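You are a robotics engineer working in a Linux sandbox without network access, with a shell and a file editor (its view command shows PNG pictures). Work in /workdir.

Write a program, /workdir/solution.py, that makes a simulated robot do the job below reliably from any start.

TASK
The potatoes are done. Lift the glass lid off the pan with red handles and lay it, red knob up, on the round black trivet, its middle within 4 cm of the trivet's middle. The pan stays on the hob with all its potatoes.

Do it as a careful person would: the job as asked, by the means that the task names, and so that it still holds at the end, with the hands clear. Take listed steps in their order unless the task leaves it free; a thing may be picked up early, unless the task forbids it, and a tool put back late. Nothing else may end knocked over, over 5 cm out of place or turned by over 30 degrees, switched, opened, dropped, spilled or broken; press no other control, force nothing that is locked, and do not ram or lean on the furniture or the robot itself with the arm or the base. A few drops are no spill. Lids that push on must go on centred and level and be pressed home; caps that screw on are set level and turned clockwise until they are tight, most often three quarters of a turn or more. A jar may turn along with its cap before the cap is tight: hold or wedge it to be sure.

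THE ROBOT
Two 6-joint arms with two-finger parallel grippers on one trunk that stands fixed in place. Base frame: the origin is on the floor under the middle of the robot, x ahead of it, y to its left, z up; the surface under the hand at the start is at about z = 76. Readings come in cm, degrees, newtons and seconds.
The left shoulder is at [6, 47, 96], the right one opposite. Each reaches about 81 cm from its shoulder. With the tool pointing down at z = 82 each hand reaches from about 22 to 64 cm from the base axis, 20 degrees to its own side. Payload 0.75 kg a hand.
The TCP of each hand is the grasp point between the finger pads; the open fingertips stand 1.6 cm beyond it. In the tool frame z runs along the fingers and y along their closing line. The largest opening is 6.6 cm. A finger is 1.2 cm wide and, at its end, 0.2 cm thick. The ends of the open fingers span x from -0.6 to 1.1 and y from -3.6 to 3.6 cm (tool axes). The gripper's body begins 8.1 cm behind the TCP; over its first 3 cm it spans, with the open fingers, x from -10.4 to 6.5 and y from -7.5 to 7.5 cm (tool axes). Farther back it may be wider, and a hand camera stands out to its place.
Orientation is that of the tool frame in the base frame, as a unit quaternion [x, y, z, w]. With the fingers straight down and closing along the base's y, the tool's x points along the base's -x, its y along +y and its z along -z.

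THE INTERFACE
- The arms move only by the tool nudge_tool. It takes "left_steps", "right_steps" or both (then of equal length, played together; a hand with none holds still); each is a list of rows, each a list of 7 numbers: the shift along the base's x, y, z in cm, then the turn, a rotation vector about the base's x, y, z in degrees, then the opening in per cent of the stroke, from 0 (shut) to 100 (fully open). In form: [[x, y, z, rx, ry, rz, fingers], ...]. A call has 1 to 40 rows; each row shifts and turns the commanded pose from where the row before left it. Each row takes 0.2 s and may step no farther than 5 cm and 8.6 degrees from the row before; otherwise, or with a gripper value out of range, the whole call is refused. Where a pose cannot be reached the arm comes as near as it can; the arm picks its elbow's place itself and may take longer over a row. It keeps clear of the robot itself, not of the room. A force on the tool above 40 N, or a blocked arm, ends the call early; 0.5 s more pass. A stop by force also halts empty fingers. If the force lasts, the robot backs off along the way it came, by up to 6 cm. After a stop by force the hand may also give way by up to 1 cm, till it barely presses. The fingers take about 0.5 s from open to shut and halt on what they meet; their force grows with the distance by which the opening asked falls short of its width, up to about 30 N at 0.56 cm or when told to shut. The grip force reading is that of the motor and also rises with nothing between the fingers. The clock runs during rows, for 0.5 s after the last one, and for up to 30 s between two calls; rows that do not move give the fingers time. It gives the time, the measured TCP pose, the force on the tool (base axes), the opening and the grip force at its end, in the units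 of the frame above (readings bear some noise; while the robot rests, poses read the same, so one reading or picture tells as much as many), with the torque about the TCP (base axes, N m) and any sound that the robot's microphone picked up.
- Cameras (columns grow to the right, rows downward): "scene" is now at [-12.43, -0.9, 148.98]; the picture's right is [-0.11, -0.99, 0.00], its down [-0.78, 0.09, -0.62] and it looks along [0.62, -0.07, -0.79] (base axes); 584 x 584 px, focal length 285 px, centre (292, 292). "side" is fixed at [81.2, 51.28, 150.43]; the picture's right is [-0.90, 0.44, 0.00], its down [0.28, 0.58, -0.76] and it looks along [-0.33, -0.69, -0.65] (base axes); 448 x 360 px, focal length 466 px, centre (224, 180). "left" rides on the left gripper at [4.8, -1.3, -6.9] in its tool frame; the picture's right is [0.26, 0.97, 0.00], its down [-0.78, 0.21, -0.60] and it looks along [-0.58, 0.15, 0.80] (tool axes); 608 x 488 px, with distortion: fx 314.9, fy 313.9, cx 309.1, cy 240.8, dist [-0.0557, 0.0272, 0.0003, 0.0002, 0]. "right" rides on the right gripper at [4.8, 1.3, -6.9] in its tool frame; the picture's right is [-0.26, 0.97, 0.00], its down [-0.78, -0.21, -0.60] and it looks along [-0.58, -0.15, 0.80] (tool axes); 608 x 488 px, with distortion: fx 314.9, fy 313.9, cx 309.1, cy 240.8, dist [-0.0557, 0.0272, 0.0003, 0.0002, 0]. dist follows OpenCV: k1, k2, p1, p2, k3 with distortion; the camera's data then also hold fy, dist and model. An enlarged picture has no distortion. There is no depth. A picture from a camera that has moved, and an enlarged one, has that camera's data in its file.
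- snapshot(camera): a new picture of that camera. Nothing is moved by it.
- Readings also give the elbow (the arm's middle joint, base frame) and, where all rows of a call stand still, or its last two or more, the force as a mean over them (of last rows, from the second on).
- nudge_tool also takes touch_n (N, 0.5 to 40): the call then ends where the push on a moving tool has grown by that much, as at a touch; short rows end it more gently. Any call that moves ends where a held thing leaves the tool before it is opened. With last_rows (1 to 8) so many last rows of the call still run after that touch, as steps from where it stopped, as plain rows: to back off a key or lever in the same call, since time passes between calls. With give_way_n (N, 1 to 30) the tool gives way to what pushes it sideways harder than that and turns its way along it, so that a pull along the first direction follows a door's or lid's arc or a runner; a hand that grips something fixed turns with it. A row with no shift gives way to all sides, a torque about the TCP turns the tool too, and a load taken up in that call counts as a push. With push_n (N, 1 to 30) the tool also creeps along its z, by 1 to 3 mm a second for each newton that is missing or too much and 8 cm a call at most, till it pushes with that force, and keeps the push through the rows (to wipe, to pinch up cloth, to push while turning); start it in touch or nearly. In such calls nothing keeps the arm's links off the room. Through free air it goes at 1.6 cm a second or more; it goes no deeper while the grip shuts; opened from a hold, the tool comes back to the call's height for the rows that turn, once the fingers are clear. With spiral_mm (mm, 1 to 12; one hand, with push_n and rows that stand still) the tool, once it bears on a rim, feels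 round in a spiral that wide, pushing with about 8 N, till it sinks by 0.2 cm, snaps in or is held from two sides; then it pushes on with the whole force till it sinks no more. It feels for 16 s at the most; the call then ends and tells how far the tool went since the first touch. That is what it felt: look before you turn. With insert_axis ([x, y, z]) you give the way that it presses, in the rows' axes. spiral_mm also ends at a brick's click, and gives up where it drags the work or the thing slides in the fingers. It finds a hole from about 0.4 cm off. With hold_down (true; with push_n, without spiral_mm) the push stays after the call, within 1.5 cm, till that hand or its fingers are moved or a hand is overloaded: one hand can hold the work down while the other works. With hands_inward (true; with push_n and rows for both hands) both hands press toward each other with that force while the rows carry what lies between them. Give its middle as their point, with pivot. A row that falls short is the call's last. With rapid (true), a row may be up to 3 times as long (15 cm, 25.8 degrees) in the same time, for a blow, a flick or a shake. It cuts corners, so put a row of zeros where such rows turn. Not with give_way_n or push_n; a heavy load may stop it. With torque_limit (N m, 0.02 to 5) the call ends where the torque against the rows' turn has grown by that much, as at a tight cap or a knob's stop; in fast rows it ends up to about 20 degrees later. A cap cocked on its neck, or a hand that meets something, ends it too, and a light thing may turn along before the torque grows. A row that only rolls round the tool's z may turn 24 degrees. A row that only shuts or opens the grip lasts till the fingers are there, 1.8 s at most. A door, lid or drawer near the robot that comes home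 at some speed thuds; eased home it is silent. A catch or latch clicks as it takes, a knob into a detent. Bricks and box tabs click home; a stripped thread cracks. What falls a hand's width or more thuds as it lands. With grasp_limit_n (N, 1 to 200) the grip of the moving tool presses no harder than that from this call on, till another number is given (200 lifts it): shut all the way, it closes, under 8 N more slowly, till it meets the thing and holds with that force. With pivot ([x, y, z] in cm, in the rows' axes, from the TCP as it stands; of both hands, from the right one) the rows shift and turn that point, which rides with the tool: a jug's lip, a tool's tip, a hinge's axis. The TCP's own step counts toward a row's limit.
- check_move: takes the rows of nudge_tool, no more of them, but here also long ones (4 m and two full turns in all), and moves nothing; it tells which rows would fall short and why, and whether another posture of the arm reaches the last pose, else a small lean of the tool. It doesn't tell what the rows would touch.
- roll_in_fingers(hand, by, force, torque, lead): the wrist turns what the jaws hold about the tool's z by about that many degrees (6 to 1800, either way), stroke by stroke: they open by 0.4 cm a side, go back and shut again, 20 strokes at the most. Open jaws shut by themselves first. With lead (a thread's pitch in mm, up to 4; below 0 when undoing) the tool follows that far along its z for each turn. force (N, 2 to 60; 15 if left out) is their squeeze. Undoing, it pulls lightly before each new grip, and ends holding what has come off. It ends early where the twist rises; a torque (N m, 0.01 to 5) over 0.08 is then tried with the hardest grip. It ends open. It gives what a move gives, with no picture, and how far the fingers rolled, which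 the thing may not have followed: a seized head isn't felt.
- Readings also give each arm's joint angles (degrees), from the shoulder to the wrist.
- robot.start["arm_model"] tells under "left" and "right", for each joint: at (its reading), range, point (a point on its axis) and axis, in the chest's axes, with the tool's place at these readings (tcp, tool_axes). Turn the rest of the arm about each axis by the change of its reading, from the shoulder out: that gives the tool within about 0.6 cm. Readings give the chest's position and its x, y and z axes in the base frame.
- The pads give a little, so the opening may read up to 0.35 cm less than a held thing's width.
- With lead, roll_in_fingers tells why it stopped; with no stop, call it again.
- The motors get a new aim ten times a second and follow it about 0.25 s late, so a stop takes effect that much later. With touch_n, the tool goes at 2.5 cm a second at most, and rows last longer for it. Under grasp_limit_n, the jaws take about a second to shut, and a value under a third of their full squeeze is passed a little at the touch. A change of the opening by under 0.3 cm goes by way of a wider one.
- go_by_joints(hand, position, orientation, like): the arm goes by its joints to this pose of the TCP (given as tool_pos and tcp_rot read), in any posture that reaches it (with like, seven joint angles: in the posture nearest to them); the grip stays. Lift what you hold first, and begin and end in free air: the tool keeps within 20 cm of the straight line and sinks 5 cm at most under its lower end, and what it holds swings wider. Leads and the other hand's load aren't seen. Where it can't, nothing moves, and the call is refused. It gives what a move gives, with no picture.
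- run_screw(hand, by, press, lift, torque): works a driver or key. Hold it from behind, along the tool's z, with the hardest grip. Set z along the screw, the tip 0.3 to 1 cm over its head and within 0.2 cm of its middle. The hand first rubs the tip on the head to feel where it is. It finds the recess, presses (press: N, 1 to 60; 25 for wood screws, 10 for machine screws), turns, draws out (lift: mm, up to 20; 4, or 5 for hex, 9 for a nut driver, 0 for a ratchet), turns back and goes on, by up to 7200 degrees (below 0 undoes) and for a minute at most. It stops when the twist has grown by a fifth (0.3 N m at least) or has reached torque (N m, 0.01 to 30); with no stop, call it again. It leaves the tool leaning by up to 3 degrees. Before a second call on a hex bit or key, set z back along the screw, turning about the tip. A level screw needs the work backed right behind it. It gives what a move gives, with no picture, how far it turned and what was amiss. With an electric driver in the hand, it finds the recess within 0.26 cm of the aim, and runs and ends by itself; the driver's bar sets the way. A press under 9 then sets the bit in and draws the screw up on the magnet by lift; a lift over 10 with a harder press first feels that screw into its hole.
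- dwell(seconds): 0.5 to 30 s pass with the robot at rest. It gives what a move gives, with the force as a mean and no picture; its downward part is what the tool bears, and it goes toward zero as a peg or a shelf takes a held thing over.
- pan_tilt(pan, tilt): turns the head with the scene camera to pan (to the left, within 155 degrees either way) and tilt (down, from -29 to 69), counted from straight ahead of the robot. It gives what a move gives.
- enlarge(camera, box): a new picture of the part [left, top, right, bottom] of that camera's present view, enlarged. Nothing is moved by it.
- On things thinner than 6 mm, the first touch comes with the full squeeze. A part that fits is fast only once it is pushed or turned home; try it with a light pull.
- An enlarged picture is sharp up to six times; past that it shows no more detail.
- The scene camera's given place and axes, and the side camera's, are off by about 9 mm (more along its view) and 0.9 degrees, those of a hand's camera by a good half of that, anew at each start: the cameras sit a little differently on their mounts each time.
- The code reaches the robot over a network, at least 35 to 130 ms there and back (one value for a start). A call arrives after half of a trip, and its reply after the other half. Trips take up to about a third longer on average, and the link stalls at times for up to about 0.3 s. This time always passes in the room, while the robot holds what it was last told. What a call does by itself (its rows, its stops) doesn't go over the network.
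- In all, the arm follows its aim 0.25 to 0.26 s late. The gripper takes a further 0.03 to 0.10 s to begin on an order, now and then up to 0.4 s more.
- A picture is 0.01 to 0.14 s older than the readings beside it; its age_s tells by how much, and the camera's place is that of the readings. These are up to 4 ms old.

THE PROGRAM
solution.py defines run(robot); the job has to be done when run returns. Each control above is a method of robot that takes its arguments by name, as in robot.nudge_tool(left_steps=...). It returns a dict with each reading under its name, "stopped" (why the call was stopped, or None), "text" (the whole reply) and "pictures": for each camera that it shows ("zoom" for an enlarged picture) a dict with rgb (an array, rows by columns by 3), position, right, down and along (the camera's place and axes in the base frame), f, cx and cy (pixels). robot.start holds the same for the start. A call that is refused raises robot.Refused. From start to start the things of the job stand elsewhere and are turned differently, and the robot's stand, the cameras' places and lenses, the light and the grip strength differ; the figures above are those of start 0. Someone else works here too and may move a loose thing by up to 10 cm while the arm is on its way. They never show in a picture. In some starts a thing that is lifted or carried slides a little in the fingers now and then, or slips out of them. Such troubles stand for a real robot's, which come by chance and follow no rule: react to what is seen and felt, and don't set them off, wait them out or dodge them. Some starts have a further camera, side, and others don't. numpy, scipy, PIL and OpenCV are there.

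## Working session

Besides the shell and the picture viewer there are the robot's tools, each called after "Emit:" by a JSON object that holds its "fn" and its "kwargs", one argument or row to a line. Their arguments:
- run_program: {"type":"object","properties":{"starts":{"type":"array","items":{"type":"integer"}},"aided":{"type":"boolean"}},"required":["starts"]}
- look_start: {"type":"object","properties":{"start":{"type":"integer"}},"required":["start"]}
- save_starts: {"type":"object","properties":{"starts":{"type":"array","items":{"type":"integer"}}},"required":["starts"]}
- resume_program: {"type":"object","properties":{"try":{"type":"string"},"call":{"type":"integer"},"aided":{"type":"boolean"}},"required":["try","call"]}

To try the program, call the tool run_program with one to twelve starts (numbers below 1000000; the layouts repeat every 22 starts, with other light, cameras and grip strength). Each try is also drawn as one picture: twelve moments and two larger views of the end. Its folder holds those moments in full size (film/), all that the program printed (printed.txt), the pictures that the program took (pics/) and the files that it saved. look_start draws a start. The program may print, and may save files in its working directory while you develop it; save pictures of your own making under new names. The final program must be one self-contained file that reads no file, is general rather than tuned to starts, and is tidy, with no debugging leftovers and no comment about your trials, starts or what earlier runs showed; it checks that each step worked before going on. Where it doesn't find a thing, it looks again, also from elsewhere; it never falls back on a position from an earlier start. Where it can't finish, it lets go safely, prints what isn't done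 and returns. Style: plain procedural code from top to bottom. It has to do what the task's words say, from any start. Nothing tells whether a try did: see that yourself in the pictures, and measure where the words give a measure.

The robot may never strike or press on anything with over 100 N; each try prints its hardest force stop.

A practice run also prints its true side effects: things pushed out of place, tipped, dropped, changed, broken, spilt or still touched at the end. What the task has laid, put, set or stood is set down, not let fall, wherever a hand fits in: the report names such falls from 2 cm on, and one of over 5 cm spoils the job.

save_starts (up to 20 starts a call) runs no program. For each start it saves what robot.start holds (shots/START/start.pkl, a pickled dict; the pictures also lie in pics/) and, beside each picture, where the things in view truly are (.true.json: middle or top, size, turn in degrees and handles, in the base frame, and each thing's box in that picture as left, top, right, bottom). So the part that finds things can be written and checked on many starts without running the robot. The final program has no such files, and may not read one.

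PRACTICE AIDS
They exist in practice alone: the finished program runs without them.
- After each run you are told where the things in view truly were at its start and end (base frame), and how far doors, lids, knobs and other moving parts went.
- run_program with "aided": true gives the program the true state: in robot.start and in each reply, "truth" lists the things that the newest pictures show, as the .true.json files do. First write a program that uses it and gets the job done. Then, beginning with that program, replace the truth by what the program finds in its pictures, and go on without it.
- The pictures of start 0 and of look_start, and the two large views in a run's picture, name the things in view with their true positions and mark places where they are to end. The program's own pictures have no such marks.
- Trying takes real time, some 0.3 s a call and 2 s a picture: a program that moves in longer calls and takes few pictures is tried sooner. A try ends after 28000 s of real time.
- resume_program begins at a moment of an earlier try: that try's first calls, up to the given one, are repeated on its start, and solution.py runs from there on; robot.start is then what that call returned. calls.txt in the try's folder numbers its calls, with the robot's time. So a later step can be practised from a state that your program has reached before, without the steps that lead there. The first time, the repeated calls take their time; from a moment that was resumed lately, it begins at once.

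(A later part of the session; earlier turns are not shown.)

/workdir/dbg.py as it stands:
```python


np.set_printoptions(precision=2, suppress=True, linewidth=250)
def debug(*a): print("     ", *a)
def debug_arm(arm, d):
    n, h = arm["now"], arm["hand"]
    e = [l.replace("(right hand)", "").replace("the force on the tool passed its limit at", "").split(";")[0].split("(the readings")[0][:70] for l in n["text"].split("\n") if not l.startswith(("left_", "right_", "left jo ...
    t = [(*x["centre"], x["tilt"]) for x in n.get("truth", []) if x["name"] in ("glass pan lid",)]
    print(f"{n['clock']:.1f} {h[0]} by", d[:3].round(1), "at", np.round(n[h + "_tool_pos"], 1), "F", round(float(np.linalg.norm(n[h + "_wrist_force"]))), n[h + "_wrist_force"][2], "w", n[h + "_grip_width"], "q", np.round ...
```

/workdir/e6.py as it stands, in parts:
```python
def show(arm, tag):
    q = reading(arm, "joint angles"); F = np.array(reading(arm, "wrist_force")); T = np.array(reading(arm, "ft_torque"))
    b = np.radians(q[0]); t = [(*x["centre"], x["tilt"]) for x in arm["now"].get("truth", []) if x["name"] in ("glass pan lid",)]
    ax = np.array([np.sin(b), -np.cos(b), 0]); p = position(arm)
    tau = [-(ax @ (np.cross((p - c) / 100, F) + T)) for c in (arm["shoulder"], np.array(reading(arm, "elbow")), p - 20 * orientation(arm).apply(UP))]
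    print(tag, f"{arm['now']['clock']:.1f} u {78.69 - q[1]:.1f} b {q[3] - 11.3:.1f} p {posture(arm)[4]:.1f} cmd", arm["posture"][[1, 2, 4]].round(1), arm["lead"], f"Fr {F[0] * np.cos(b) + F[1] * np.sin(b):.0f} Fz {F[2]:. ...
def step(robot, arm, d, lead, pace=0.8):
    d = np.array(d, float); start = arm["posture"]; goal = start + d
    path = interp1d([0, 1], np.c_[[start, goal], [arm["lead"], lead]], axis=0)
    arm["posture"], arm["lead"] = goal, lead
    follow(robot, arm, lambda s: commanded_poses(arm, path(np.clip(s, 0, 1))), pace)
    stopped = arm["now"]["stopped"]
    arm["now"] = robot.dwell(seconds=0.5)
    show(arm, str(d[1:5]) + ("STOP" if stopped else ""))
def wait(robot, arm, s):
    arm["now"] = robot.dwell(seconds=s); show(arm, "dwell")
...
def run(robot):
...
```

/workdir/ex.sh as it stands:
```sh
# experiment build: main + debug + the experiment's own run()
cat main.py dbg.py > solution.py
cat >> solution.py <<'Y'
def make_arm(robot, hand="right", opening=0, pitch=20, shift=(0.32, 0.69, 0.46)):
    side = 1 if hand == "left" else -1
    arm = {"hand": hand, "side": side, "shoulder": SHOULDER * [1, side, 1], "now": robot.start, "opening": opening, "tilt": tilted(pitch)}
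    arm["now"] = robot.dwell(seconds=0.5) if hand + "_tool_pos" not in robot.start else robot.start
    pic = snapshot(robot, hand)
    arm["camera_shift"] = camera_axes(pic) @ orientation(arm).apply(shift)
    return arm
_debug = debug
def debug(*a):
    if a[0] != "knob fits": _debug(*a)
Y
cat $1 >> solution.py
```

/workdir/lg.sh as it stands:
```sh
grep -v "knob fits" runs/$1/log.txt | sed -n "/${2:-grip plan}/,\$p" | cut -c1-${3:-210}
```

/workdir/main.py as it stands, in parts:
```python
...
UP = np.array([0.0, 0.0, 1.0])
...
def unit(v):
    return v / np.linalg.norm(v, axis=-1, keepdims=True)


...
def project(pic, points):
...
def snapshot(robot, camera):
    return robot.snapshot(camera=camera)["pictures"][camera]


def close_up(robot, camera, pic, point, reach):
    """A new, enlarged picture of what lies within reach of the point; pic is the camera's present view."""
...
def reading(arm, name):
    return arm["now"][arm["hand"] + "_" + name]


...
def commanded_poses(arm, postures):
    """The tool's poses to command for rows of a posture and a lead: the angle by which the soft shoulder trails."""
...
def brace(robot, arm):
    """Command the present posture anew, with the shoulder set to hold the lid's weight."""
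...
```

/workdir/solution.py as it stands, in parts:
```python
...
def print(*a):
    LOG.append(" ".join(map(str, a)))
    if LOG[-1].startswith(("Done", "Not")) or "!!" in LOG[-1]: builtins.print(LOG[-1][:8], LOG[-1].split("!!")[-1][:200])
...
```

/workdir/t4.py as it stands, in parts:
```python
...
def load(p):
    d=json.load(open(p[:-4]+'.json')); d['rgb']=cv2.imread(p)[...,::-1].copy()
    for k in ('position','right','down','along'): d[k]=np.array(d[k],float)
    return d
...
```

```bash
cd /workdir; sh lg.sh 034_start14 "rim" 170; echo; sh lg.sh 034_start20 "spot offset" 150 | grep -v "posture\|^      ring"
```

```text
      rim [ 34.26 -36.14  88.42] reckoned [ 1.61 -3.01  0.  ] 0.4 trivet [ 29.09 -32.28  77.4 ] True
      spot offset [3.15 0.   0.  ] room 1.3911976689763286
      shift [-2.02  3.85 -0.  ]
64.3 r by [-2.7  3.8 -1.4] at [ 28.3 -26.6  91.7] F 8 -1.4 w 3.04 q [  10   18  123   55   88 -145] (31.3, -29.2, 91.0, 7)  
      posture [  9.7  62.  111.9 117.   23.3   0.2] off [ 0.4 -0.6 -0.6 -0.5  1.7 -0.2]
      in tool [-0.09  0.08 -3.76] [-0.62  0.02 -0.79]
      ring 9.0 [ 29.11 -32.32] 0.5 0.58
      ring 12.55 [ 32.   -32.47] 0.41 0.43
      rim [ 32.   -32.47  87.65] reckoned [ 1.73 -3.11  0.  ] 0.43 trivet [ 29.11 -32.32  77.4 ] True
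      spot offset [3. 0. 0.] room 1.2583823320116458
      shift [ 0.11  0.15 -0.  ]
66.4 r by [-0.2  0.1 -1.9] at [ 28.4 -26.4  89.9] F 4 1.6 w 3.04 q [  10   20  124   56   85 -148] (31.4, -29.0, 89.2, 7)  
      posture [  9.8  59.5 112.6 115.8  23.5  -0.4] off [ 0.1 -0.5  0.3 -0.6  1.5  0.4]
      lower [ 30.29 -29.19  91.5 ] off [-0.09  0.02] lag 0.75
68.0 r by [ 0.2  0.1 -2.5] at [ 28.6 -26.2  87.4] F 5 0.7 w 3.04 q [  10   24  125   58   82 -152] (31.6, -29.0, 86.7, 7)  
      posture [  9.5  55.5 113.3 114.4  23.2  -0.8] off [ 0.1 -0.4  0.4 -0.4  1.8  0.8]
      lower [ 30.42 -29.12  89.01] off [0.04 0.08] lag 0.77
69.5 r by [ 0.1  0.  -2.5] at [ 28.6 -26.2  84.9] F 6 0.1 w 3.04 q [   9   28  125   59   79 -156] (31.6, -29.0, 84.1, 7)  
      posture [  9.2  51.4 114.  113.3  23.1  -0.6] off [ 0.1 -0.3  0.3 -0.5  1.9  0.6]
      lower [ 30.35 -29.17  86.49] off [-0.03  0.04] lag 0.75
70.5 r by [ 0.1 -0.  -0.7] at [ 28.6 -26.2  84.3] F 5 1.3 w 3.04 q [   9   29  125   60   78 -157] (31.6, -29.0, 83.5, 7)  
      posture [  9.1  50.2 114.  112.9  22.9  -0.5] off [ 0.  -0.4  0.3 -0.5  2.   0.5]
      lower [ 30.35 -29.14  85.86] off [-0.03  0.07] lag 0.81
71.5 r by [ 0.1 -0.  -0.7] at [ 28.7 -26.2  83.6] F 3 1.3 w 3.04 q [   9   31  125   61   78 -158] (31.6, -29.1, 82.7, 7)  
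      posture [  8.9  49.  114.  112.4  23.1  -0.7] off [ 0.  -0.4  0.3 -0.4  1.9  0.7]
      lower [ 30.42 -29.2   85.11] off [0.04 0.01] lag 0.76
72.4 r by [ 0.   0.  -0.7] at [ 28.7 -26.2  82.8] F 3 1.5 w 3.04 q [   9   32  125   61   77 -158] (31.6, -29.1, 82.0, 6)  
      posture [  8.9  47.8 114.1 112.1  23.3  -0.3] off [ 0.  -0.4  0.2 -0.4  1.7  0.3]
      lower [ 30.38 -29.2   84.39] off [0.01 0.  ] lag 0.74
73.4 r by [ 0.   0.  -0.7] at [ 28.6 -26.3  82.3] F 8 6.7 w 3.02 q [   9   33  125   62   76 -158] (31.5, -29.2, 81.4, 6)  
      posture [  8.7  46.8 114.2 111.9  23.    1.8] off [ 0.1 -0.6  0.1 -0.6  2.  -1.8]
      lower [ 30.31 -29.25  83.84] off [-0.06 -0.04] lag 0.89
74.4 r by [ 0.1  0.  -0.7] at [ 28.5 -26.2  81.8] F 14 13.3 w 3.01 q [   9   34  125   62   76 -157] (31.3, -29.3, 80.9, 7)  
      posture [  8.6  45.8 114.3 111.7  22.6   3.6] off [ 0.2 -0.9 -0.2 -0.7  2.4 -3.6]
      lower [ 30.21 -29.26  83.36] off [-0.17 -0.05] lag 1.11
75.3 r by [ 0.1  0.  -0.7] at [ 28.6 -26.2  81.8] F 35 33.5 w 3.02 q [   9   34  125   62   76 -157] (31.3, -29.2, 80.9, 7)  
      posture [  8.6  45.6 114.3 111.6  22.5   3.6] off [ 0.1 -2.1 -0.6 -0.9  2.5 -3.6]
      lower [ 30.24 -29.22  83.3 ] off [-0.14 -0.01] lag 1.76
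      in tool [-0.09  0.08 -3.83] [-0.61  0.01 -0.79]
      ring 9.0 [ 29.34 -32.45] 0.35 0.38
      ring 12.55 [ 31.86 -32.62] 0.31 0.34
      rim [ 31.86 -32.62  77.4 ] reckoned [ 1.59 -3.34  0.  ] 0.34 trivet [ 29.11 -32.32  77.4 ] False
      spot offset [2.25 0.   0.  ] room 0.5083823320116423
      miss 2.76 gain 0.51
77.0 r by [0. 0. 0.] at [ 28.9 -26.   81.9] F 5 1.8 w 4.82 q [   9   34  125   63   76 -157] (31.5, -29.0, 80.7, 6) !! ['stopped in row 1 :  40 N ']
77.8 r by [0. 0. 0.] at [ 29.  -26.   82.2] F 11 -9.0 w 4.82 q [   9   34  125   63   76 -157] (31.5, -28.9, 80.5, 5)  
80.8 r by [-0.3 -0.2 10.6] at [ 28.8 -26.2  92.6] F 9 -9.0 w 6.59 q [   9   16  124   57   87 -142] (31.5, -28.9, 80.5, 5)  
      posture [  9.3  63.9 112.7 113.8  23.2   1.7] off [ 0.1 -2.2 -0.7  0.8 -1.1  1.3]
86.0 r by [  3.2 -31.8  13.4] at [ 32.1 -57.7 106.6] F 15 -9.2 w 6.59 q [-22 -14 104  -1  90 -74] (31.5, -28.9, 80.5, 5)  
      ring 9.0 [ 29.25 -32.26] 0.37 0.22
      ring 9.0 [ 29.33 -32.44] 0.42 0.46
      laid? [ 30.9  -31.07  85.37] [3.31 0.12 5.4 ] [0.07 0.01 1.  ]
Done: the lid lies on the trivet.

      spot offset [2.7 0.  0. ] room 1.259916400664057
41.8 r by [-37.5   3.7   2.4] at [65.4 -1.  98.1] F 8 -0.7 w 4.05 q [ 31  61  27  44  41 -50] (63.6, -3.0, 96.7, 2) !! ['stopped in row 11 :  40 N ']
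42.7 r by [0. 0. 0.] at [65.5 -1.  98.3] F 8 -3.0 w 4.05 q [ 31  61  27  46  40 -51] (63.7, -2.9, 96.8, 1)  
46.5 r by [-30.5  -4.3   5.9] at [43.2  1.2 99.6] F 7 -0.9 w 3.32 q [ 35  61  24  66  95 -84] (44.1, -1.0, 97.4, 6) !! ['stopped in row 17 :  40 N ']
47.4 r by [0. 0. 0.] at [43.2  1.3 99.8] F 10 -6.7 w 3.32 q [ 35  61  24  67  94 -83] (44.1, -0.8, 97.9, 6)  
49.8 r by [-8.  -6.5  5.1] at [ 35.6  -4.8 104.4] F 25 -6.8 w 3.32 q [ 37  59  20  70 122 -90] (37.4, -5.6, 102.4, 4)  
54.8 r by [-4.6 -1.9 14.7] at [ 31.6  -6.2 119.4] F 10 -9.2 w 3.31 q [ 37  44  19  76 119 -70] (33.3, -7.3, 117.7, 4)  
63.4 r by [  1.5   0.2 -28.5] at [32.5 -6.4 95.5] F 4 0.7 w 3.19 q [  37   45   64   58  105 -118] (34.6, -7.5, 93.5, 4)  
64.9 r by [  1.5   0.2 -28.5] at [31.7 -7.1 93.3] F 2 0.5 w 3.19 q [  37   45   69   57  103 -123] (33.9, -8.2, 91.3, 3)  
68.7 r by [ -0.2 -13.7   0.2] at [ 31.3 -20.6  92.5] F 21 -13.2 w 3.18 q [  20   26  106   55   92 -138] (33.0, -22.9, 90.4, 3)  
      in tool [-0.04 -0.07 -3.55] [-0.89 -0.02 -0.46]
      rim [ 34.19 -24.5   88.31] reckoned [ 0.46 -1.7   0.  ] 0.62 trivet [ 30.58 -22.36  77.4 ] True
      spot offset [2.7 0.  0. ] room 1.331974917236078
      shift [-0.9   2.14 -0.  ]
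71.6 r by [-1.4  2.2 -1.9] at [ 29.9 -18.6  91.7] F 14 0.1 w 2.96 q [  23   27  106   56   91 -138] (31.8, -20.9, 89.6, 4)  
      in tool [-0.   -0.05 -3.88] [-0.84 -0.02 -0.54]
      rim [ 32.9  -22.42  87.62] reckoned [ 0.3  -1.48  0.  ] 0.63 trivet [ 30.6  -22.37  77.4 ] True
      spot offset [2.7 0.  0. ] room 1.3534125864861117
      shift [ 0.4   0.05 -0.  ]
73.8 r by [ 0.1  0.1 -2.1] at [ 30.1 -18.4  89.8] F 3 1.9 w 2.96 q [  23   29  106   57   89 -141] (31.9, -20.8, 87.8, 3)  
      lower [ 32.74 -20.79  91.39] off [-0.27  0.1 ] lag 0.68
75.4 r by [ 0.3  0.  -2.5] at [ 30.4 -18.3  87.4] F 2 0.4 w 2.96 q [  23   32  107   58   86 -143] (32.1, -20.8, 85.4, 3)  
      lower [ 32.94 -20.75  88.97] off [-0.06  0.14] lag 0.75
77.1 r by [ 0.1  0.  -2.5] at [ 30.4 -18.3  84.9] F 3 1.6 w 2.96 q [  23   36  108   60   83 -147] (32.0, -20.9, 82.9, 3)  
      lower [ 32.89 -20.86  86.45] off [-0.11  0.03] lag 0.73
78.1 r by [ 0.1  0.  -0.7] at [ 30.4 -18.4  84.2] F 5 1.9 w 2.96 q [  22   37  108   60   82 -147] (31.9, -21.0, 82.1, 4)  
      lower [ 32.86 -20.89  85.72] off [-0.14 -0.  ] lag 0.7
79.1 r by [ 0.1  0.  -0.7] at [ 30.4 -18.4  83.4] F 11 2.9 w 2.96 q [  22   38  108   60   82 -148] (31.9, -21.0, 81.3, 4)  
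      lower [ 32.88 -20.96  84.89] off [-0.12 -0.07] lag 0.57
80.2 r by [ 0.1  0.1 -0.7] at [ 30.5 -18.2  83. ] F 7 6.1 w 2.96 q [  22   38  108   61   82 -149] (32.0, -20.8, 80.9, 4)  
      lower [ 32.98 -20.8   84.55] off [-0.02  0.09] lag 0.93
81.2 r by [ 0.  -0.  -0.7] at [ 30.7 -18.1  82.9] F 13 12.2 w 2.94 q [  22   39  108   62   81 -149] (32.1, -20.8, 80.7, 4)  
      lower [ 33.08 -20.77  84.34] off [0.08 0.12] lag 1.42
82.2 r by [-0.  -0.  -0.7] at [ 30.8 -18.   82.8] F 23 22.0 w 2.94 q [  22   39  108   63   82 -148] (32.1, -20.7, 80.6, 5)  
      lower [ 33.16 -20.73  84.19] off [0.15 0.16] lag 1.97
      in tool [-0.01 -0.07 -3.84] [-0.86 -0.01 -0.51]
      rim [ 33.94 -22.59  77.4 ] reckoned [ 0.79 -1.91  0.  ] 0.49 trivet [ 30.77 -22.46  77.4 ] True
      spot offset [1.65 0.   0.  ] room 0.46895093881706273
      miss 3.17 gain 1.52
85.5 r by [-0.   0.4  6.2] at [ 30.5 -18.2  86. ] F 16 -15.8 w 2.94 q [  23   34  108   59   83 -145] (32.1, -20.7, 83.9, 3)  
86.7 r by [-1.6  0.1 -0.1] at [ 29.  -18.1  86.2] F 21 -14.7 w 2.94 q [  24   33  110   59   83 -146] (30.7, -20.6, 84.2, 3)  
88.4 r by [-0.3 -0.1 -3.1] at [ 28.9 -18.   84.4] F 2 0.6 w 2.94 q [  24   35  110   60   82 -148] (30.5, -20.5, 82.4, 3)  
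      lower [ 31.43 -20.41  85.97] off [-0.2   0.14] lag 0.75
89.4 r by [ 0.2 -0.1 -0.7] at [ 29.  -17.9  83.7] F 3 2.5 w 2.94 q [  24   36  110   61   81 -149] (30.6, -20.5, 81.7, 3)  
      lower [ 31.52 -20.4   85.23] off [-0.1   0.15] lag 0.72
90.4 r by [ 0.1 -0.1 -0.7] at [ 29.2 -18.   83.1] F 3 1.3 w 2.94 q [  24   37  110   61   80 -150] (30.7, -20.6, 81.1, 3)  
      lower [ 31.6  -20.53  84.64] off [-0.02  0.02] lag 0.83
91.5 r by [ 0.   0.  -0.7] at [ 29.1 -18.   82.4] F 1 1.3 w 2.94 q [  24   38  110   62   80 -150] (30.6, -20.7, 80.3, 3)  
      lower [ 31.57 -20.54  83.91] off [-0.05  0.01] lag 0.8
92.5 r by [ 0.1  0.  -0.7] at [ 29.3 -18.   82. ] F 9 8.3 w 2.94 q [  24   39  110   62   79 -152] (30.8, -20.6, 80.0, 2)  
      lower [ 31.67 -20.54  83.54] off [0.04 0.01] lag 1.13
93.6 r by [ 0.   0.  -0.7] at [ 29.3 -17.8  82. ] F 23 20.8 w 2.89 q [  23   39  110   63   79 -152] (30.8, -20.5, 79.9, 2)  
      lower [ 31.72 -20.44  83.53] off [0.09 0.11] lag 1.82
      in tool [-0.09 -0.09 -3.85] [-0.86 -0.02 -0.51]
      rim [ 32.31 -22.05  77.4 ] reckoned [ 0.59 -1.64  0.  ] 0.44 trivet [ 30.8  -22.55  77.4 ] True
      spot offset [1.65 0.   0.  ] room 0.4971245224496279
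      miss 1.6 gain -0.05
96.3 r by [0. 0. 0.] at [ 29.5 -17.7  82. ] F 20 19.3 w 6.61 q [  23   39  110   64   79 -152] (30.8, -20.5, 79.9, 2)  
97.2 r by [0. 0. 0.] at [ 29.5 -17.7  82.2] F 13 -9.3 w 6.61 q [  23   39  110   64   79 -151] (30.8, -20.5, 79.9, 2)  
100.2 r by [-0.4 -0.3 10.7] at [ 29.4 -18.   92.6] F 10 -9.5 w 6.61 q [  24   24  109   59   88 -139] (30.8, -20.5, 79.9, 2)  
106.0 r by [  2.6 -40.   13.4] at [ 32.  -57.6 107.2] F 14 -7.7 w 6.61 q [-22 -15 103  -1  92 -74] (30.8, -20.5, 79.9, 2)  
      laid? [ 31.35 -21.49  84.43] [1.57 0.61 5.4 ] [-0.  0.  1.]
Done: the lid lies on the trivet.
```

```bash
cd /workdir; for r in 034_start4 034_start12; do sh lg.sh $r "grip plan" 150 | grep -v "^      ring" | sed -n '7,30p'; echo; done
```

```text
      grip plan [-0.4  0.  -0.1] 18.769999999999996 [-0.  0.  0.]
24.8 r by [ 2.8  1.7 -1. ] at [ 72.5 -10.   96.2] F 19 6.6 w 6.58 q [ 28  54  47  35   9 -36] (74.7, -9.7, 93.0, 0)  
      in tool [-0.78  0.32  2.18] [-0.9   0.07 -0.43]
29.5 r by [ 1.7  1.5 -0.4] at [74.2 -8.5 95.8] F 35 1.1 w 6.58 q [29 63 30  7 15 -8] (74.7, -9.7, 93.0, 0)  
      in tool [-0.57 -0.04 -0.26] [-0.91  0.05 -0.41]
31.3 r by [0. 0. 0.] at [74.3 -8.3 95.8] F 20 1.8 w 4.7 q [29 64 29  8 15 -9] (74.8, -9.5, 93.0, 0)  
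32.1 r by [0. 0. 0.] at [74.4 -8.3 95.9] F 8 -2.9 w 4.7 q [29 64 30  9 14 -9] (74.9, -9.6, 93.1, 0)  
35.4 r by [-0.4 -0.2  5.5] at [ 74.2  -8.4 102.4] F 4 -0.8 w 4.7 q [29 63 19  5 24 -6] (74.6, -9.5, 99.5, 1)  
      posture [29.  16.3  9.6  2.1 16.4 -0.3] off [ 0.  -1.2 -1.6  0.1  2.   0.1]
      in tool [-0.49  0.02 -0.26] [-0.93  0.06 -0.37]
      spot offset [0. 0. 0.] room 1.3252664561612235
42.1 r by [-38.5   4.5  -1.5] at [ 36.   -3.8 100.5] F 23 -9.1 w 4.7 q [ 37  64  21  74 120 -93] (36.9, -4.8, 98.9, 5)  
      posture [ 36.8  14.4   9.5 120.1  16.5   1.4] off [ 0.2  0.7 -1.  -0.1  1.9 -1.4]
48.9 r by [-6.  -2.9 20.7] at [ 31.   -5.9 121.6] F 16 -3.7 w 4.7 q [ 37  43  20  83 116 -68] (31.7, -7.1, 119.7, 4)  
      posture [ 36.9  36.3   9.8 111.1  17.2   0.3] off [ 0.1 -0.8 -1.3 -0.1  1.2 -0.3]
57.5 r by [  1.6   0.2 -28.6] at [31.8 -6.1 97.3] F 5 0.1 w 4.7 q [  37   45   64   64  108 -117] (32.9, -6.6, 95.9, 5)  
58.8 r by [  1.6   0.2 -28.6] at [31.2 -6.8 95.3] F 3 -0.1 w 4.7 q [  37   45   68   62  106 -121] (32.3, -7.1, 93.9, 5)  
      posture [ 37.   34.1  56.7 117.2  17.5   0.6] off [-0.  -0.1  0.3 -0.4  1.3 -0.6]
61.0 r by [ 1.  -3.6 -0.5] at [ 31.9 -10.3  92.9] F 26 -12.6 w 4.7 q [  33   42   79   61  103 -128] (33.0, -10.5, 91.5, 5)  
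      posture [ 32.6  36.9  67.5 117.2  17.2   0.3] off [-0.2 -0.1  0.2 -0.4  1.6 -0.3]
      in tool [-0.46 -0.02 -0.35] [-0.92  0.04 -0.38]
      rim [32.87 -9.98 87.82] reckoned [0.8  0.38 0.  ] 0.51 trivet [ 32.33 -10.45  77.4 ] True
      spot offset [0. 0. 0.] room 1.3760014649456238
      shift [-0.54 -0.47 -0.  ]

      grip plan [-0.4  0.  -1.7] 23.089999999999996 [ 0.  0. -0.]
26.8 r by [ 2.7  1.5 -1.8] at [ 74.6 -15.6  96.2] F 30 3.3 w 6.6 q [ 23  53  47  27  14 -30] (74.7, -14.7, 93.0, 0)  
      in tool [-0.28 -0.04  0.83] [-0.89 -0.02 -0.46]
31.1 r by [ 2.   1.  -1.1] at [ 76.7 -14.6  95. ] F 39 -0.9 w 6.6 q [24 63 30  7 21 -8] (74.7, -14.7, 93.0, 0)  
      in tool [-0.27  0.09 -2.09] [-0.9  -0.02 -0.43]
33.1 r by [0. 0. 0.] at [ 76.7 -14.6  95. ] F 21 2.7 w 4.2 q [24 64 28  6 22 -7] (74.8, -14.7, 93.0, 0)  
34.0 r by [0. 0. 0.] at [ 76.8 -14.5  95. ] F 17 -3.2 w 4.2 q [24 64 29  7 20 -7] (74.9, -14.7, 93.1, 0)  
37.2 r by [-0.4 -0.2  5.1] at [ 76.6 -14.6 101.2] F 22 -5.1 w 4.2 q [24 63 19  5 30 -5] (74.7, -14.9, 99.2, 1)  
      posture [24.  16.6  9.2  2.6 21.5 -0.1] off [ 0.  -1.1 -1.2 -0.1  1.9  0.1]
      in tool [-0.23  0.02 -2.1 ] [-0.91  0.   -0.42]
      spot offset [-0.26  0.15  0.  ] room 1.3355059241067782
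44.0 r by [-37.    7.7  -1.4] at [39.9 -6.8 99.8] F 14 -9.4 w 3.91 q [ 32  64  20  69 120 -94] (41.8, -7.7, 97.4, 4)  
      posture [ 31.9  15.3   9.5 120.1  21.2   1.5] off [ 0.1  0.1 -1.  -0.1  1.9 -1.5]
50.6 r by [-6.1 -2.3 20.3] at [ 34.8  -8.6 120.1] F 30 3.0 w 3.56 q [ 32  43  21  78 118 -70] (37.0, -9.7, 117.8, 2)  
      posture [ 32.   36.3   9.7 111.1  21.9   0.3] off [ 0.1 -0.8 -1.2 -0.1  1.2 -0.3]
59.2 r by [  1.6   0.1 -28.5] at [35.7 -8.8 96. ] F 7 0.3 w 3.54 q [  32   45   64   60  106 -118] (37.7, -10.1, 93.7, 2)  
60.6 r by [  1.6   0.1 -28.5] at [34.9 -9.3 93.9] F 6 1.0 w 3.54 q [  32   45   68   59  104 -122] (37.0, -10.7, 91.6, 2)  
      posture [ 32.   34.3  57.3 116.8  21.4   0.3] off [ 0.  -0.3 -0.3 -0.   1.7 -0.3]
63.4 r by [ 1.9 -8.1  0.3] at [ 36.7 -17.4  92.7] F 25 -11.2 w 3.54 q [  21   36   87   57   98 -131] (38.3, -19.2, 90.4, 2)  
      posture [ 21.1  42.7  75.7 116.9  21.7  -0.2] off [-0.1 -0.6  0.  -0.2  1.4  0.2]
      in tool [-0.04 -0.02 -3.11] [-0.9  -0.   -0.44]
      rim [ 37.56 -17.64  88.24] reckoned [-1.26  1.68  0.  ] 0.46 trivet [ 38.65 -18.99  77.4 ] True
      spot offset [-0.3  0.   0. ] room 1.2752898195766313
      shift [ 0.79 -1.34 -0.  ]
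```

```bash
cd /workdir; ls runs/034_start13/pics | grep left | grep png; python - <<'E'
import cv2,numpy as np,glob
fs=sorted(glob.glob('runs/034_start13/pics/0*_left.png'))[1:]
print(fs)
cv2.imwrite('m.png',np.hstack([cv2.imread(f) for f in fs[-3:]]))
E
```

```text
000_left.png
011_left.png
012_left.png
015_left.png
017_left.png
['runs/034_start13/pics/011_left.png', 'runs/034_start13/pics/012_left.png', 'runs/034_start13/pics/015_left.png', 'runs/034_start13/pics/017_left.png']
```

View /workdir/m.png

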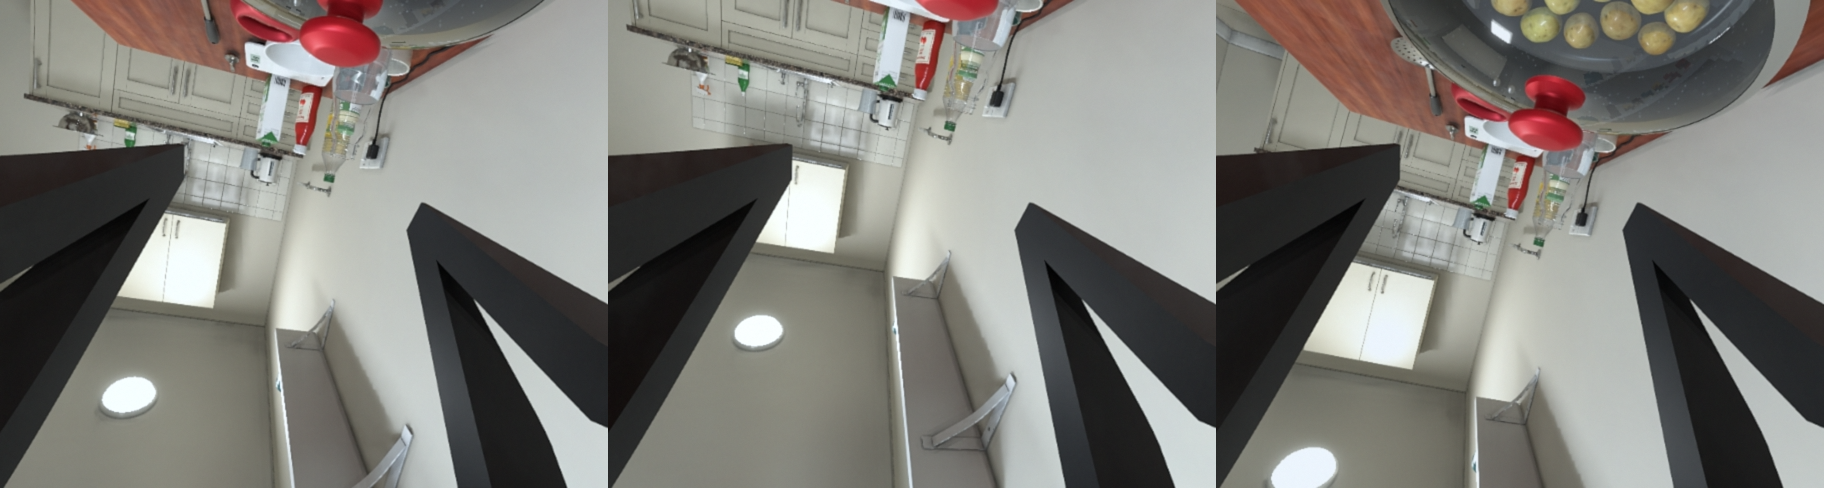

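```bash
cd /workdir; for r in 028_start2 027_start2 024_start2 028_start12 028_start20 034_start20 024_start4 023_start0; do echo $r; cat runs/$r/log.txt 2>/dev/null | grep -v "^      " | grep -A3 -m1 " w [345]\." | cut -c1-150; done; head -c 600 runs/034_start1/calls.txt; python - <<'E'
import pickle
s=pickle.load(open('shots/1/start.pkl','rb')); print(s.keys()); print(s['arm_model']['right'])
E
```

```text
028_start2
35.2 r by [0. 0. 0.] at [70.6 -3.3 94.8] F 30 3.1 w 4.56 q [ 32  64  29  28  21 -30] (69.7, -4.5, 93.0, 0)  
36.0 r by [0. 0. 0.] at [70.6 -3.3 95.1] F 5 -2.8 w 4.56 q [ 32  64  29  30  20 -32] (69.8, -4.5, 93.3, 0)  
39.2 r by [-0.3 -0.2  5.1] at [70.6 -3.3 97.2] F 13 -12.9 w 4.56 q [ 32  66  20  21  28 -23] (69.6, -4.5, 95.4, 2)  
40.2 r by [0.1 0.1 0.5] at [70.8 -3.2 97.9] F 19 -10.7 w 4.56 q [ 32  66  20  22  27 -24] (69.8, -4.4, 96.2, 0)  
027_start2
024_start2
35.0 r by [0. 0. 0.] at [70.6 -3.3 94.8] F 7 3.5 w 4.55 q [ 32  65  28  27  22 -29] (69.7, -4.6, 93.0, 0)  
35.8 r by [0. 0. 0.] at [70.6 -3.3 94.8] F 4 -3.2 w 4.55 q [ 32  65  28  26  22 -28] (69.6, -4.6, 93.0, 0)  
38.7 r by [-0.3 -0.2  4.5] at [70.5 -3.5 96.9] F 12 -9.7 w 4.55 q [ 32  67  18  19  31 -20] (69.5, -4.6, 95.2, 0)  
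42.0 r by [ 0.2 -0.  -3.1] at [70.5 -3.6 94.9] F 1 0.2 w 4.55 q [ 32  65  26  22  25 -24] (69.6, -4.8, 93.2, 1) !! ['stopped in row 12 :  40 N ']
028_start12
33.0 r by [0. 0. 0.] at [ 76.5 -14.4  95.1] F 6 4.4 w 4.29 q [ 22  64  28  24  24 -27] (74.8, -14.7, 93.0, 0)  
33.8 r by [0. 0. 0.] at [ 76.6 -14.3  95.4] F 18 -3.6 w 4.29 q [ 22  64  28  26  23 -29] (74.9, -14.6, 93.2, 0)  
36.8 r by [-0.4 -0.1  4.6] at [ 76.4 -14.3 100.4] F 10 -2.5 w 4.29 q [ 22  64  20  20  30 -22] (74.8, -14.7, 98.3, 1)  
43.3 r by [-35.6   6.5  -1.2] at [41.2 -7.8 99.5] F 10 -8.5 w 4.29 q [ 30  65  19  69 120 -94] (42.5, -8.4, 97.0, 5)  
028_start20
34.9 r by [0. 0. 0.] at [72.  -8.4 94. ] F 18 3.5 w 4.22 q [ 28  60  37  30  21 -33] (69.7, -9.6, 93.0, 0)  
35.8 r by [0. 0. 0.] at [72.1 -8.4 94.2] F 5 -3.9 w 4.22 q [ 28  60  38  33  21 -36] (69.8, -9.5, 93.2, 1)  
39.0 r by [-0.  -0.   5.3] at [72.4 -8.3 97.1] F 14 -12.3 w 4.22 q [ 28  62  27  22  30 -24] (70.0, -9.4, 96.2, 1)  
42.2 r by [-35.9   2.6   3.1] at [63.6 -1.  97.5] F 8 -1.1 w 4.22 q [ 30  61  28  52  48 -60] (62.3, -2.9, 96.1, 2) !! ['stopped in row 11 :  40 N ']
034_start20
34.1 r by [0. 0. 0.] at [72.4 -8.8 94. ] F 13 2.8 w 4.04 q [ 29  59  38  10  18 -11] (69.7, -9.5, 93.0, 0)  
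35.0 r by [0. 0. 0.] at [72.6 -8.8 94.2] F 21 -2.4 w 4.04 q [ 29  59  39  12  16 -13] (69.8, -9.5, 93.2, 1)  
38.6 r by [-0.1 -0.1  6.3] at [72.8 -8.6 97.3] F 13 -13.0 w 4.05 q [29 61 27  7 28 -8] (69.9, -9.4, 96.4, 1)  
41.8 r by [-37.5   3.7   2.4] at [65.4 -1.  98.1] F 8 -0.7 w 4.05 q [ 31  61  27  44  41 -50] (63.6, -3.0, 96.7, 2) !! ['stopped in row 11 :  40 N ']
024_start4
31.4 r by [0. 0. 0.] at [74.4 -8.5 95.5] F 10 4.8 w 4.72 q [ 27  66  25  29  21 -31] (74.7, -9.7, 93.0, 0)  
32.1 r by [0. 0. 0.] at [74.3 -8.5 95.5] F 17 -2.4 w 4.72 q [ 27  66  25  28  21 -30] (74.7, -9.7, 93.0, 0)  
34.7 r by [-0.3 -0.1  3.7] at [74.1 -8.6 99.3] F 19 -2.8 w 4.72 q [ 27  66  18  21  28 -23] (74.3, -9.8, 96.7, 1)  
41.0 r by [-36.3   3.7  -1.8] at [38.1 -4.9 97. ] F 26 -10.6 w 4.72 q [ 35  67  21  70 119 -96] (39.0, -5.9, 95.6, 5)  
023_start0
30.0 r by [0. 0. 0.] at [71.8 -8.7 94.6] F 29 3.0 w 4.04 q [ 27  58  39  32  21 -36] (69.8, -9.7, 93.0, 0)  
30.8 r by [0. 0. 0.] at [71.8 -8.7 94.6] F 11 -3.3 w 4.04 q [ 27  58  39  31  21 -35] (69.8, -9.7, 93.0, 0)  
34.0 r by [-0.  -0.   5.3] at [71.8 -8.6 99.1] F 26 -8.8 w 4.04 q [ 27  58  30  22  30 -25] (69.9, -9.7, 97.5, 0)  
40.5 r by [-40.2  12.   -1.1] at [32.   3.4 99.2] F 15 -4.5 w 4.06 q [ 45  58  30  64 104 -94] (33.7, 2.4, 97.4, 3)  
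1 3.8 s nudge_tool
2 9.6 s nudge_tool
3 10.8 s pan_tilt
4 10.9 s snapshot
5 11.0 s enlarge
6 11.8 s enlarge
7 11.9 s snapshot
8 16.9 s nudge_tool
9 17.0 s snapshot
10 17.2 s snapshot
11 20.6 s nudge_tool
12 20.7 s snapshot
13 23.1 s nudge_tool
14 23.2 s snapshot
15 26.1 s nudge_tool
16 26.2 s snapshot
17 30.4 s nudge_tool
18 30.4 s snapshot
19 32.4 s nudge_tool
20 33.2 s go_by_joints
21 37.3 s nudge_tool
22 38.1 s go_by_joints
23 40.5 s nudge_tool
24 41.3 s go_by_joints
25 43.8 s nudge_tool
26 44.6 s go_by_joints
27 46.8 s nudge_tool
28 47.7 s go_by_joints
29 50.6 s nudge_tool
30 51.6 s go_by_dict_keys(['stopped', 'text', 'clock', 'left_tool_pos', 'left_tcp_rot', 'left_wrist_force', 'left_ft_torque', 'left_grip_width', 'left_finger_force', 'left_joint angles', 'left_elbow', 'right_tool_pos', 'right_tcp_rot', 'right_wrist_force', 'right_ft_torque', 'right_grip_width', 'right_finger_force', 'right_joint angles', 'right_elbow', 'chest position', 'chest axes', 'head pan, tilt', 'pictures', 'arm_model'])
{'at': [60.93, 19.86, 0.0, 65.26, 0.04, 95.66, 60.8], 'range': [[-175.0, 175.0], [-104.0, 70.0], [0.0, 0.0], [2.0, 178.0], [-175.0, 175.0], [-105.0, 126.0], [-175.0, 175.0]], 'point': [[6.0, -47.0, -4.81], [6.0, -47.0, 0.0], [6.0, -47.0, 0.0], [13.67, -33.2, 26.19], [23.35, -15.78, 27.89], [28.19, -7.07, 28.74], [28.12, -7.19, 18.27]], 'axis': [[0.0, 0.0, 1.0], [-0.8741, 0.4858, 0.0], [0.0, 0.0, 0.0], [-0.8741, 0.4858, 0.0], [0.484, 0.8709, 0.085], [-0.8741, 0.4858, 0.0007], [-0.0072, -0.0116, -0.9999]], 'slides': [False, False, False, False, False, False, False], 'tcp': [28.06, -7.3, 8.77], 'tool_axes': [[-1.0, -0.0017, 0.0064], [-0.0017, 0.9999, -0.0116], [-0.0064, -0.0116, -0.9999]]}
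```

View /workdir/runs/034_start1/film.png

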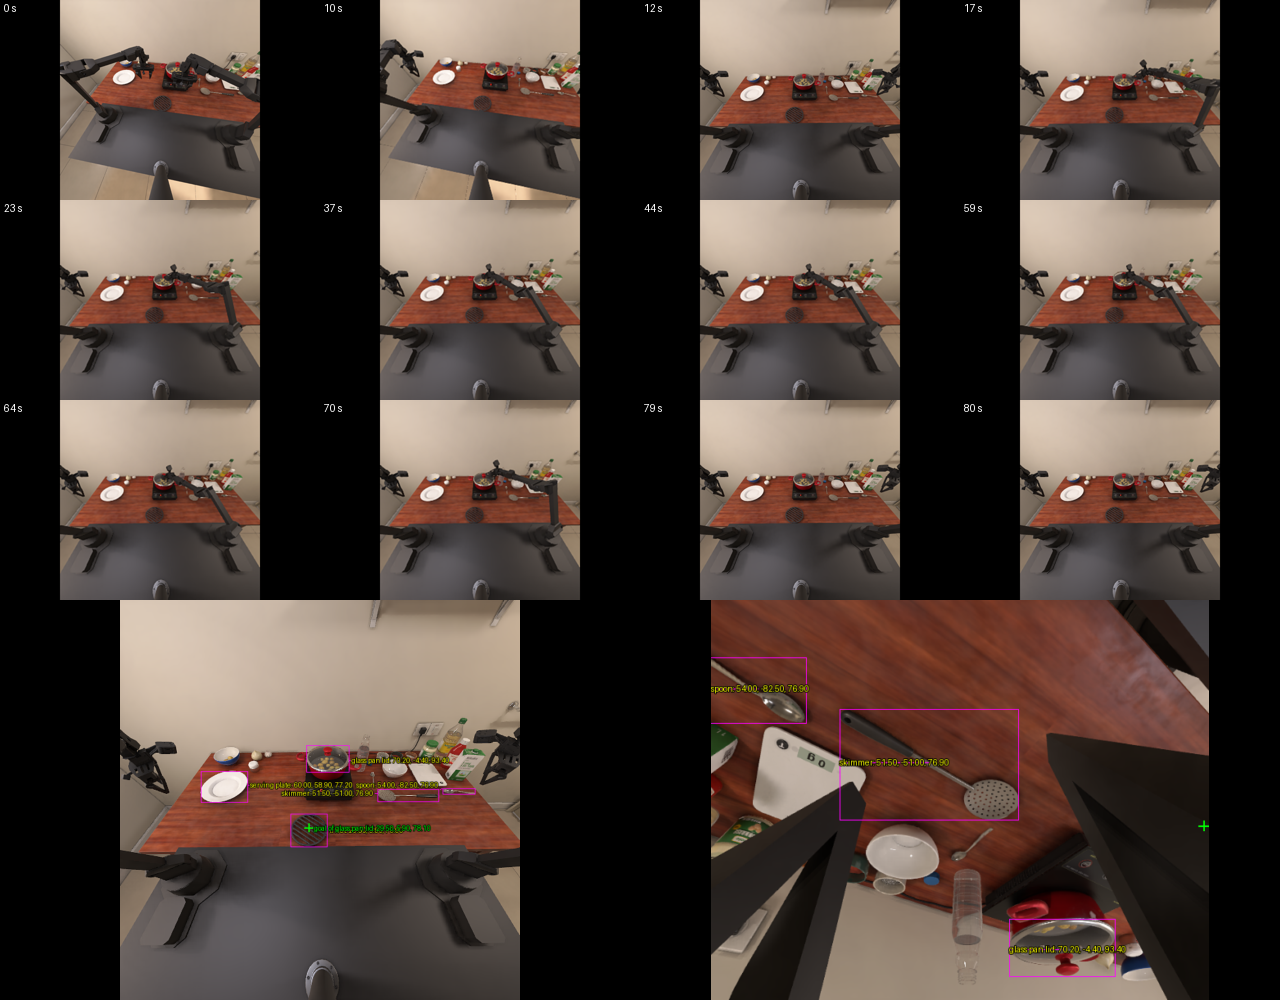

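```bash
cd /workdir; python - <<'E'
s=open('e6.py').read().split("def run(robot):")[0]
s+='''def run(robot):
    global debug_arm, debug
    arm = make_arm(robot, pitch=21.2)
    debug_arm = lambda *a: None
    debug = lambda *a: None
    scene = snapshot(robot, "scene"); elbow = np.array(reading(arm, "elbow"))
    print("side" in robot.start["pictures"])
    def look():
        pic = close_up(robot, "scene", scene, elbow, 14)
        print("   elbow read", reading(arm, "elbow"), project(pic, np.array(reading(arm, "elbow"))).round(1), reading(arm, "joint angles"))
    brace(robot, arm); show(arm, "brace"); look()
    for d in (-3, -3, -3, -2):
        step(robot, arm, [0, 0, d, 0, 0, 0], 2.5); look()
    wait(robot, arm, 3); look()
    print(arm["now"]["text"])
'''
open('e7.py','w').write(s)
E
sh ex.sh e7.py
```

```text
(no output)
```

Emit:
{"fn": "resume_program", "kwargs": {
  "try": "034_start1",
  "call": 19,
  "aided": true
}}

```text
start 1: the program ran to its end; ended at 49 s after 18 calls; force stops 1, the hardest at 40 N; side effects: pan lid is still touched; pan lid does not stay where it was left; picture: runs/035_start1/film.png
truly, at the start (base frame, cm): glass pan lid middle [69.7, -4.7, 93.0], turned -90.0 degrees; trivet middle [29.5, 5.9, 76.9], turned 54.0 degrees; less heat key middle [51.5, 5.0, 82.2], slid to -0.0 (shut 0.0, open 0.2); more heat key middle [51.4, -6.0, 82.2], slid to -0.0 (shut 0.0, open 0.2); hob power key middle [51.3, -14.3, 82.2], slid to -0.0 (shut 0.0, open 0.2)
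truly, at the end (base frame, cm): glass pan lid middle [69.5, -4.6, 94.4], turned -90.0 degrees; trivet middle [29.5, 5.9, 76.9], turned 54.0 degrees; two-handled pan middle [69.7, -4.6, 86.2], turned -107.0 degrees; induction hob middle [65.0, -4.9, 79.1], turned -90.0 degrees; more heat key middle [51.4, -6.0, 82.2], slid to -0.0 (shut 0.0, open 0.2); less heat key middle [51.5, 5.0, 82.2], slid to -0.0 (shut 0.0, open 0.2); hob power key middle [51.3, -14.3, 82.2], slid to -0.0 (shut 0.0, open 0.2); clear water bottle middle [77.2, -27.2, 88.1], turned -90.0 degrees; teaspoon middle [65.5, -34.0, 76.7], turned -6.0 degrees; blue bottle cap middle [82.5, -35.0, 76.8], turned -90.0 degrees; serving plate middle [60.0, 58.9, 77.2], turned -90.0 degrees
truly, parts that move: less heat key slides from 0 (shut) to 2 (open) mm: -0 at the start, -0 to -0 on the way, -0 at the end; more heat key slides from 0 (shut) to 2 (open) mm: -0 at the start, -0 to -0 on the way, -0 at the end; hob power key slides from 0 (shut) to 2 (open) mm: -0 at the start, -0 to -0 on the way, -0 at the end
False
brace 33.4 u 15.2 b 19.8 p 20.2 cmd [15.4 19.8 21.3] 2.5 Fr 21 Fz -3 tau [ 2.8  0.2 -0.3] (69.8, -4.5, 93.3, 1) 
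   elbow read [30.95, -31.1, 103.94] [291.  288.3] [32.8, 63.5, 0.0, 31.1, 8.5, 15.8, -9.3]
[ 0. -3.  0.  0.] 36.2 u 14.5 b 17.8 p 21.1 cmd [15.4 16.8 21.3] 2.5 Fr -18 Fz -9 tau [6.6 5.4 2.4] (69.8, -4.5, 93.4, 0) 
   elbow read [30.85, -30.92, 103.72] [285.7 293.5] [32.8, 64.2, 0.0, 29.1, 7.4, 18.1, -8.2]
[ 0. -3.  0.  0.] 39.0 u 13.9 b 15.2 p 22.0 cmd [15.4 13.8 21.3] 2.5 Fr -2 Fz -13 tau [9.7 6.  2.1] (69.7, -4.6, 93.8, 1) 
   elbow read [31.09, -31.03, 103.6] [285.4 291.4] [32.8, 64.8, 0.0, 26.5, 6.4, 20.9, -7.2]
[ 0. -3.  0.  0.] 41.8 u 13.0 b 12.4 p 23.0 cmd [15.4 10.8 21.3] 2.5 Fr 6 Fz -16 tau [12.1  6.8  2. ] (69.6, -4.6, 94.0, 2) 
   elbow read [31.12, -30.87, 103.04] [276.7 299.7] [32.9, 65.7, 0.0, 23.7, 5.6, 23.8, -6.2]
[ 0. -2.  0.  0.]STOP 44.9 u 11.3 b 7.8 p 23.4 cmd [15.4  8.8 21.3] 2.5 Fr 3 Fz -1 tau [ 0.3 -0.2 -0.5] (69.6, -4.6, 94.5, 2) 
   elbow read [31.14, -30.56, 101.99] [260.6 315.7] [32.9, 67.4, 0.0, 19.1, 5.1, 27.0, -5.7]
dwell 48.5 u 10.2 b 5.8 p 23.6 cmd [15.4  8.8 21.3] 2.5 Fr -2 Fz -2 tau [1.2 0.8 0.3] (69.5, -4.6, 94.4, 2) 
   elbow read [31.31, -30.69, 101.62] [259.3 318.5] [32.9, 68.5, 0.0, 17.1, 5.0, 28.3, -5.6]
clock: 48.5
left_tool_pos: [31.96, 57.96, 106.37]
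left_tcp_rot: [0.412, 0.911, -0.014, 0.001]
left_wrist_force: [-1.4, -1.2, -1.4]
left_mean force: [-1.01, -0.81, -1.7]
left_ft_torque: [0.06, -0.23, 0.05]
left_grip_width: 6.63
left_finger_force: 0.0
left_joint angles: [-23.7, -13.9, 0.0, 104.3, 1.1, 90.7, -72.3]
left_elbow: [4.63, 46.7, 126.59]
right_tool_pos: [71.3, -3.85, 95.82]
right_tcp_rot: [-0.256, 0.797, 0.166, 0.522]
right_wrist_force: [-1.7, -1.2, -1.8]
right_mean force: [-1.64, -1.22, -1.51]
right_ft_torque: [0.19, -0.15, 0.03]
right_grip_width: 4.59
right_finger_force: 32.9
right_joint angles: [32.9, 68.5, 0.0, 17.1, 5.0, 28.3, -5.6]
right_elbow: [31.31, -30.69, 101.62]
chest position: [0.01, -0.0, 95.99]
chest axes: [[1.0, 0.0, -0.0001], [0.0, 1.0, 0.0], [0.0001, 0.0, 1.0]]
head pan, tilt: [0.0, 49.9]
stops so far: 1, the hardest at 40 N
```

```bash
cd /workdir; python - <<'E'
import cv2,numpy as np,glob
fs=sorted(glob.glob('runs/035_start1/pics/*_zoom.png'))[-6:]
print(fs)
ims=[cv2.imread(f) for f in fs]
a=cv2.cvtColor(ims[0],cv2.COLOR_BGR2GRAY)
out=[ims[0]]+[np.dstack([cv2.cvtColor(i,cv2.COLOR_BGR2GRAY)]*2+[a]) for i in (ims[3],ims[5])]
cv2.imwrite('m.png',cv2.convertScaleAbs(np.hstack(out),alpha=1.5))
E
```

```text
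['runs/035_start1/pics/028_zoom.png', 'runs/035_start1/pics/031_zoom.png', 'runs/035_start1/pics/035_zoom.png', 'runs/035_start1/pics/038_zoom.png', 'runs/035_start1/pics/042_zoom.png', 'runs/035_start1/pics/044_zoom.png']
```

View /workdir/m.png

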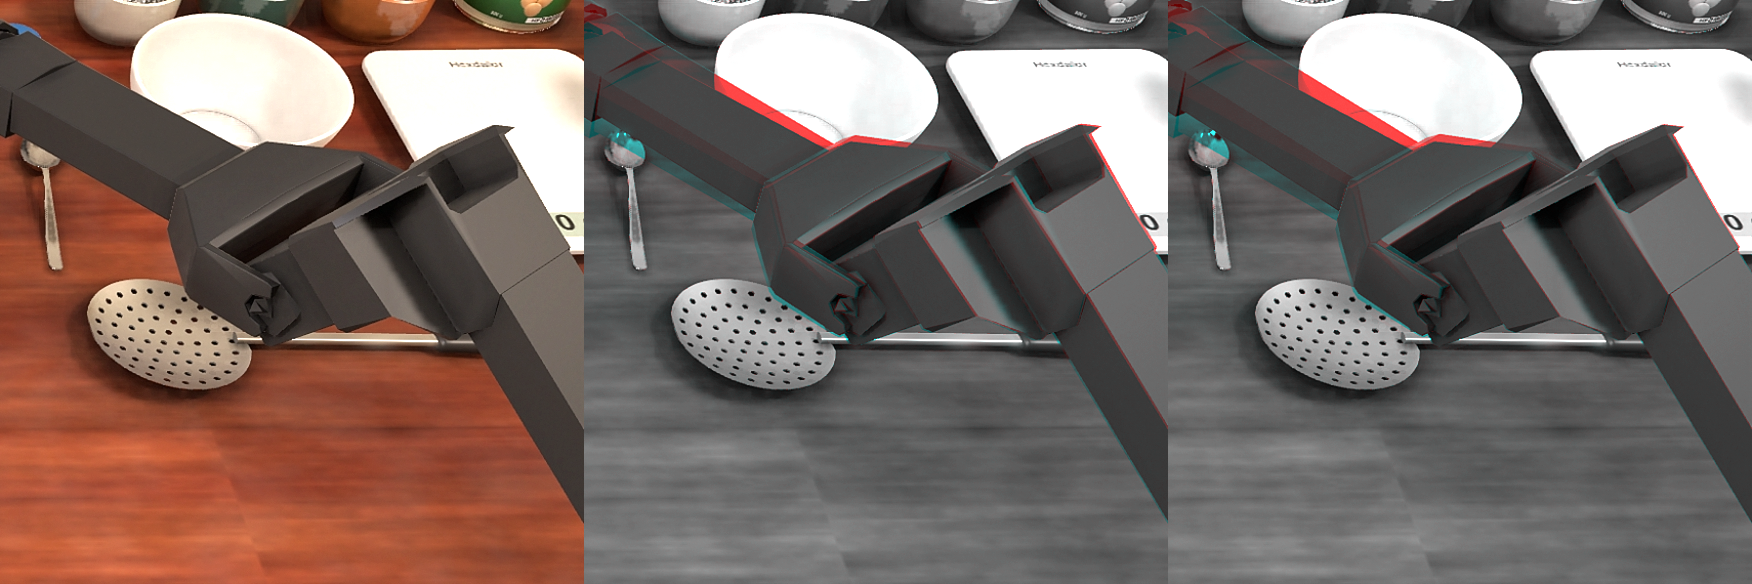

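```bash
cd /workdir; python - <<'E'
s=open('e6.py').read().split("def run(robot):")[0]
s+='''def run(robot):
    global debug_arm, debug
    arm = make_arm(robot, pitch=21.2)
    debug_arm = lambda *a: None
    debug = lambda *a: None
    brace(robot, arm); show(arm, "brace")
    p, r = commanded_poses(arm, np.r_[arm["posture"], arm["lead"]][None])
    w = p[0] - 20 * r[0].apply(UP) - arm["shoulder"]
    print("reach", np.linalg.norm(w))
    for d in (0.6, 0.9, 1.2, 1.5, 2.0, 3.0, 5.0):
        t = robot.check_move(right_steps=[[*map(float, unit(w) * d), 0, 0, 0, 0]])["text"]
        print(d, t[:330])
'''
open('e7.py','w').write(s)
E
sh ex.sh e7.py; grep -n go_by runs/034_start4/calls.txt | head -1
```

```text
20:20 32.1 s go_by_joints
```

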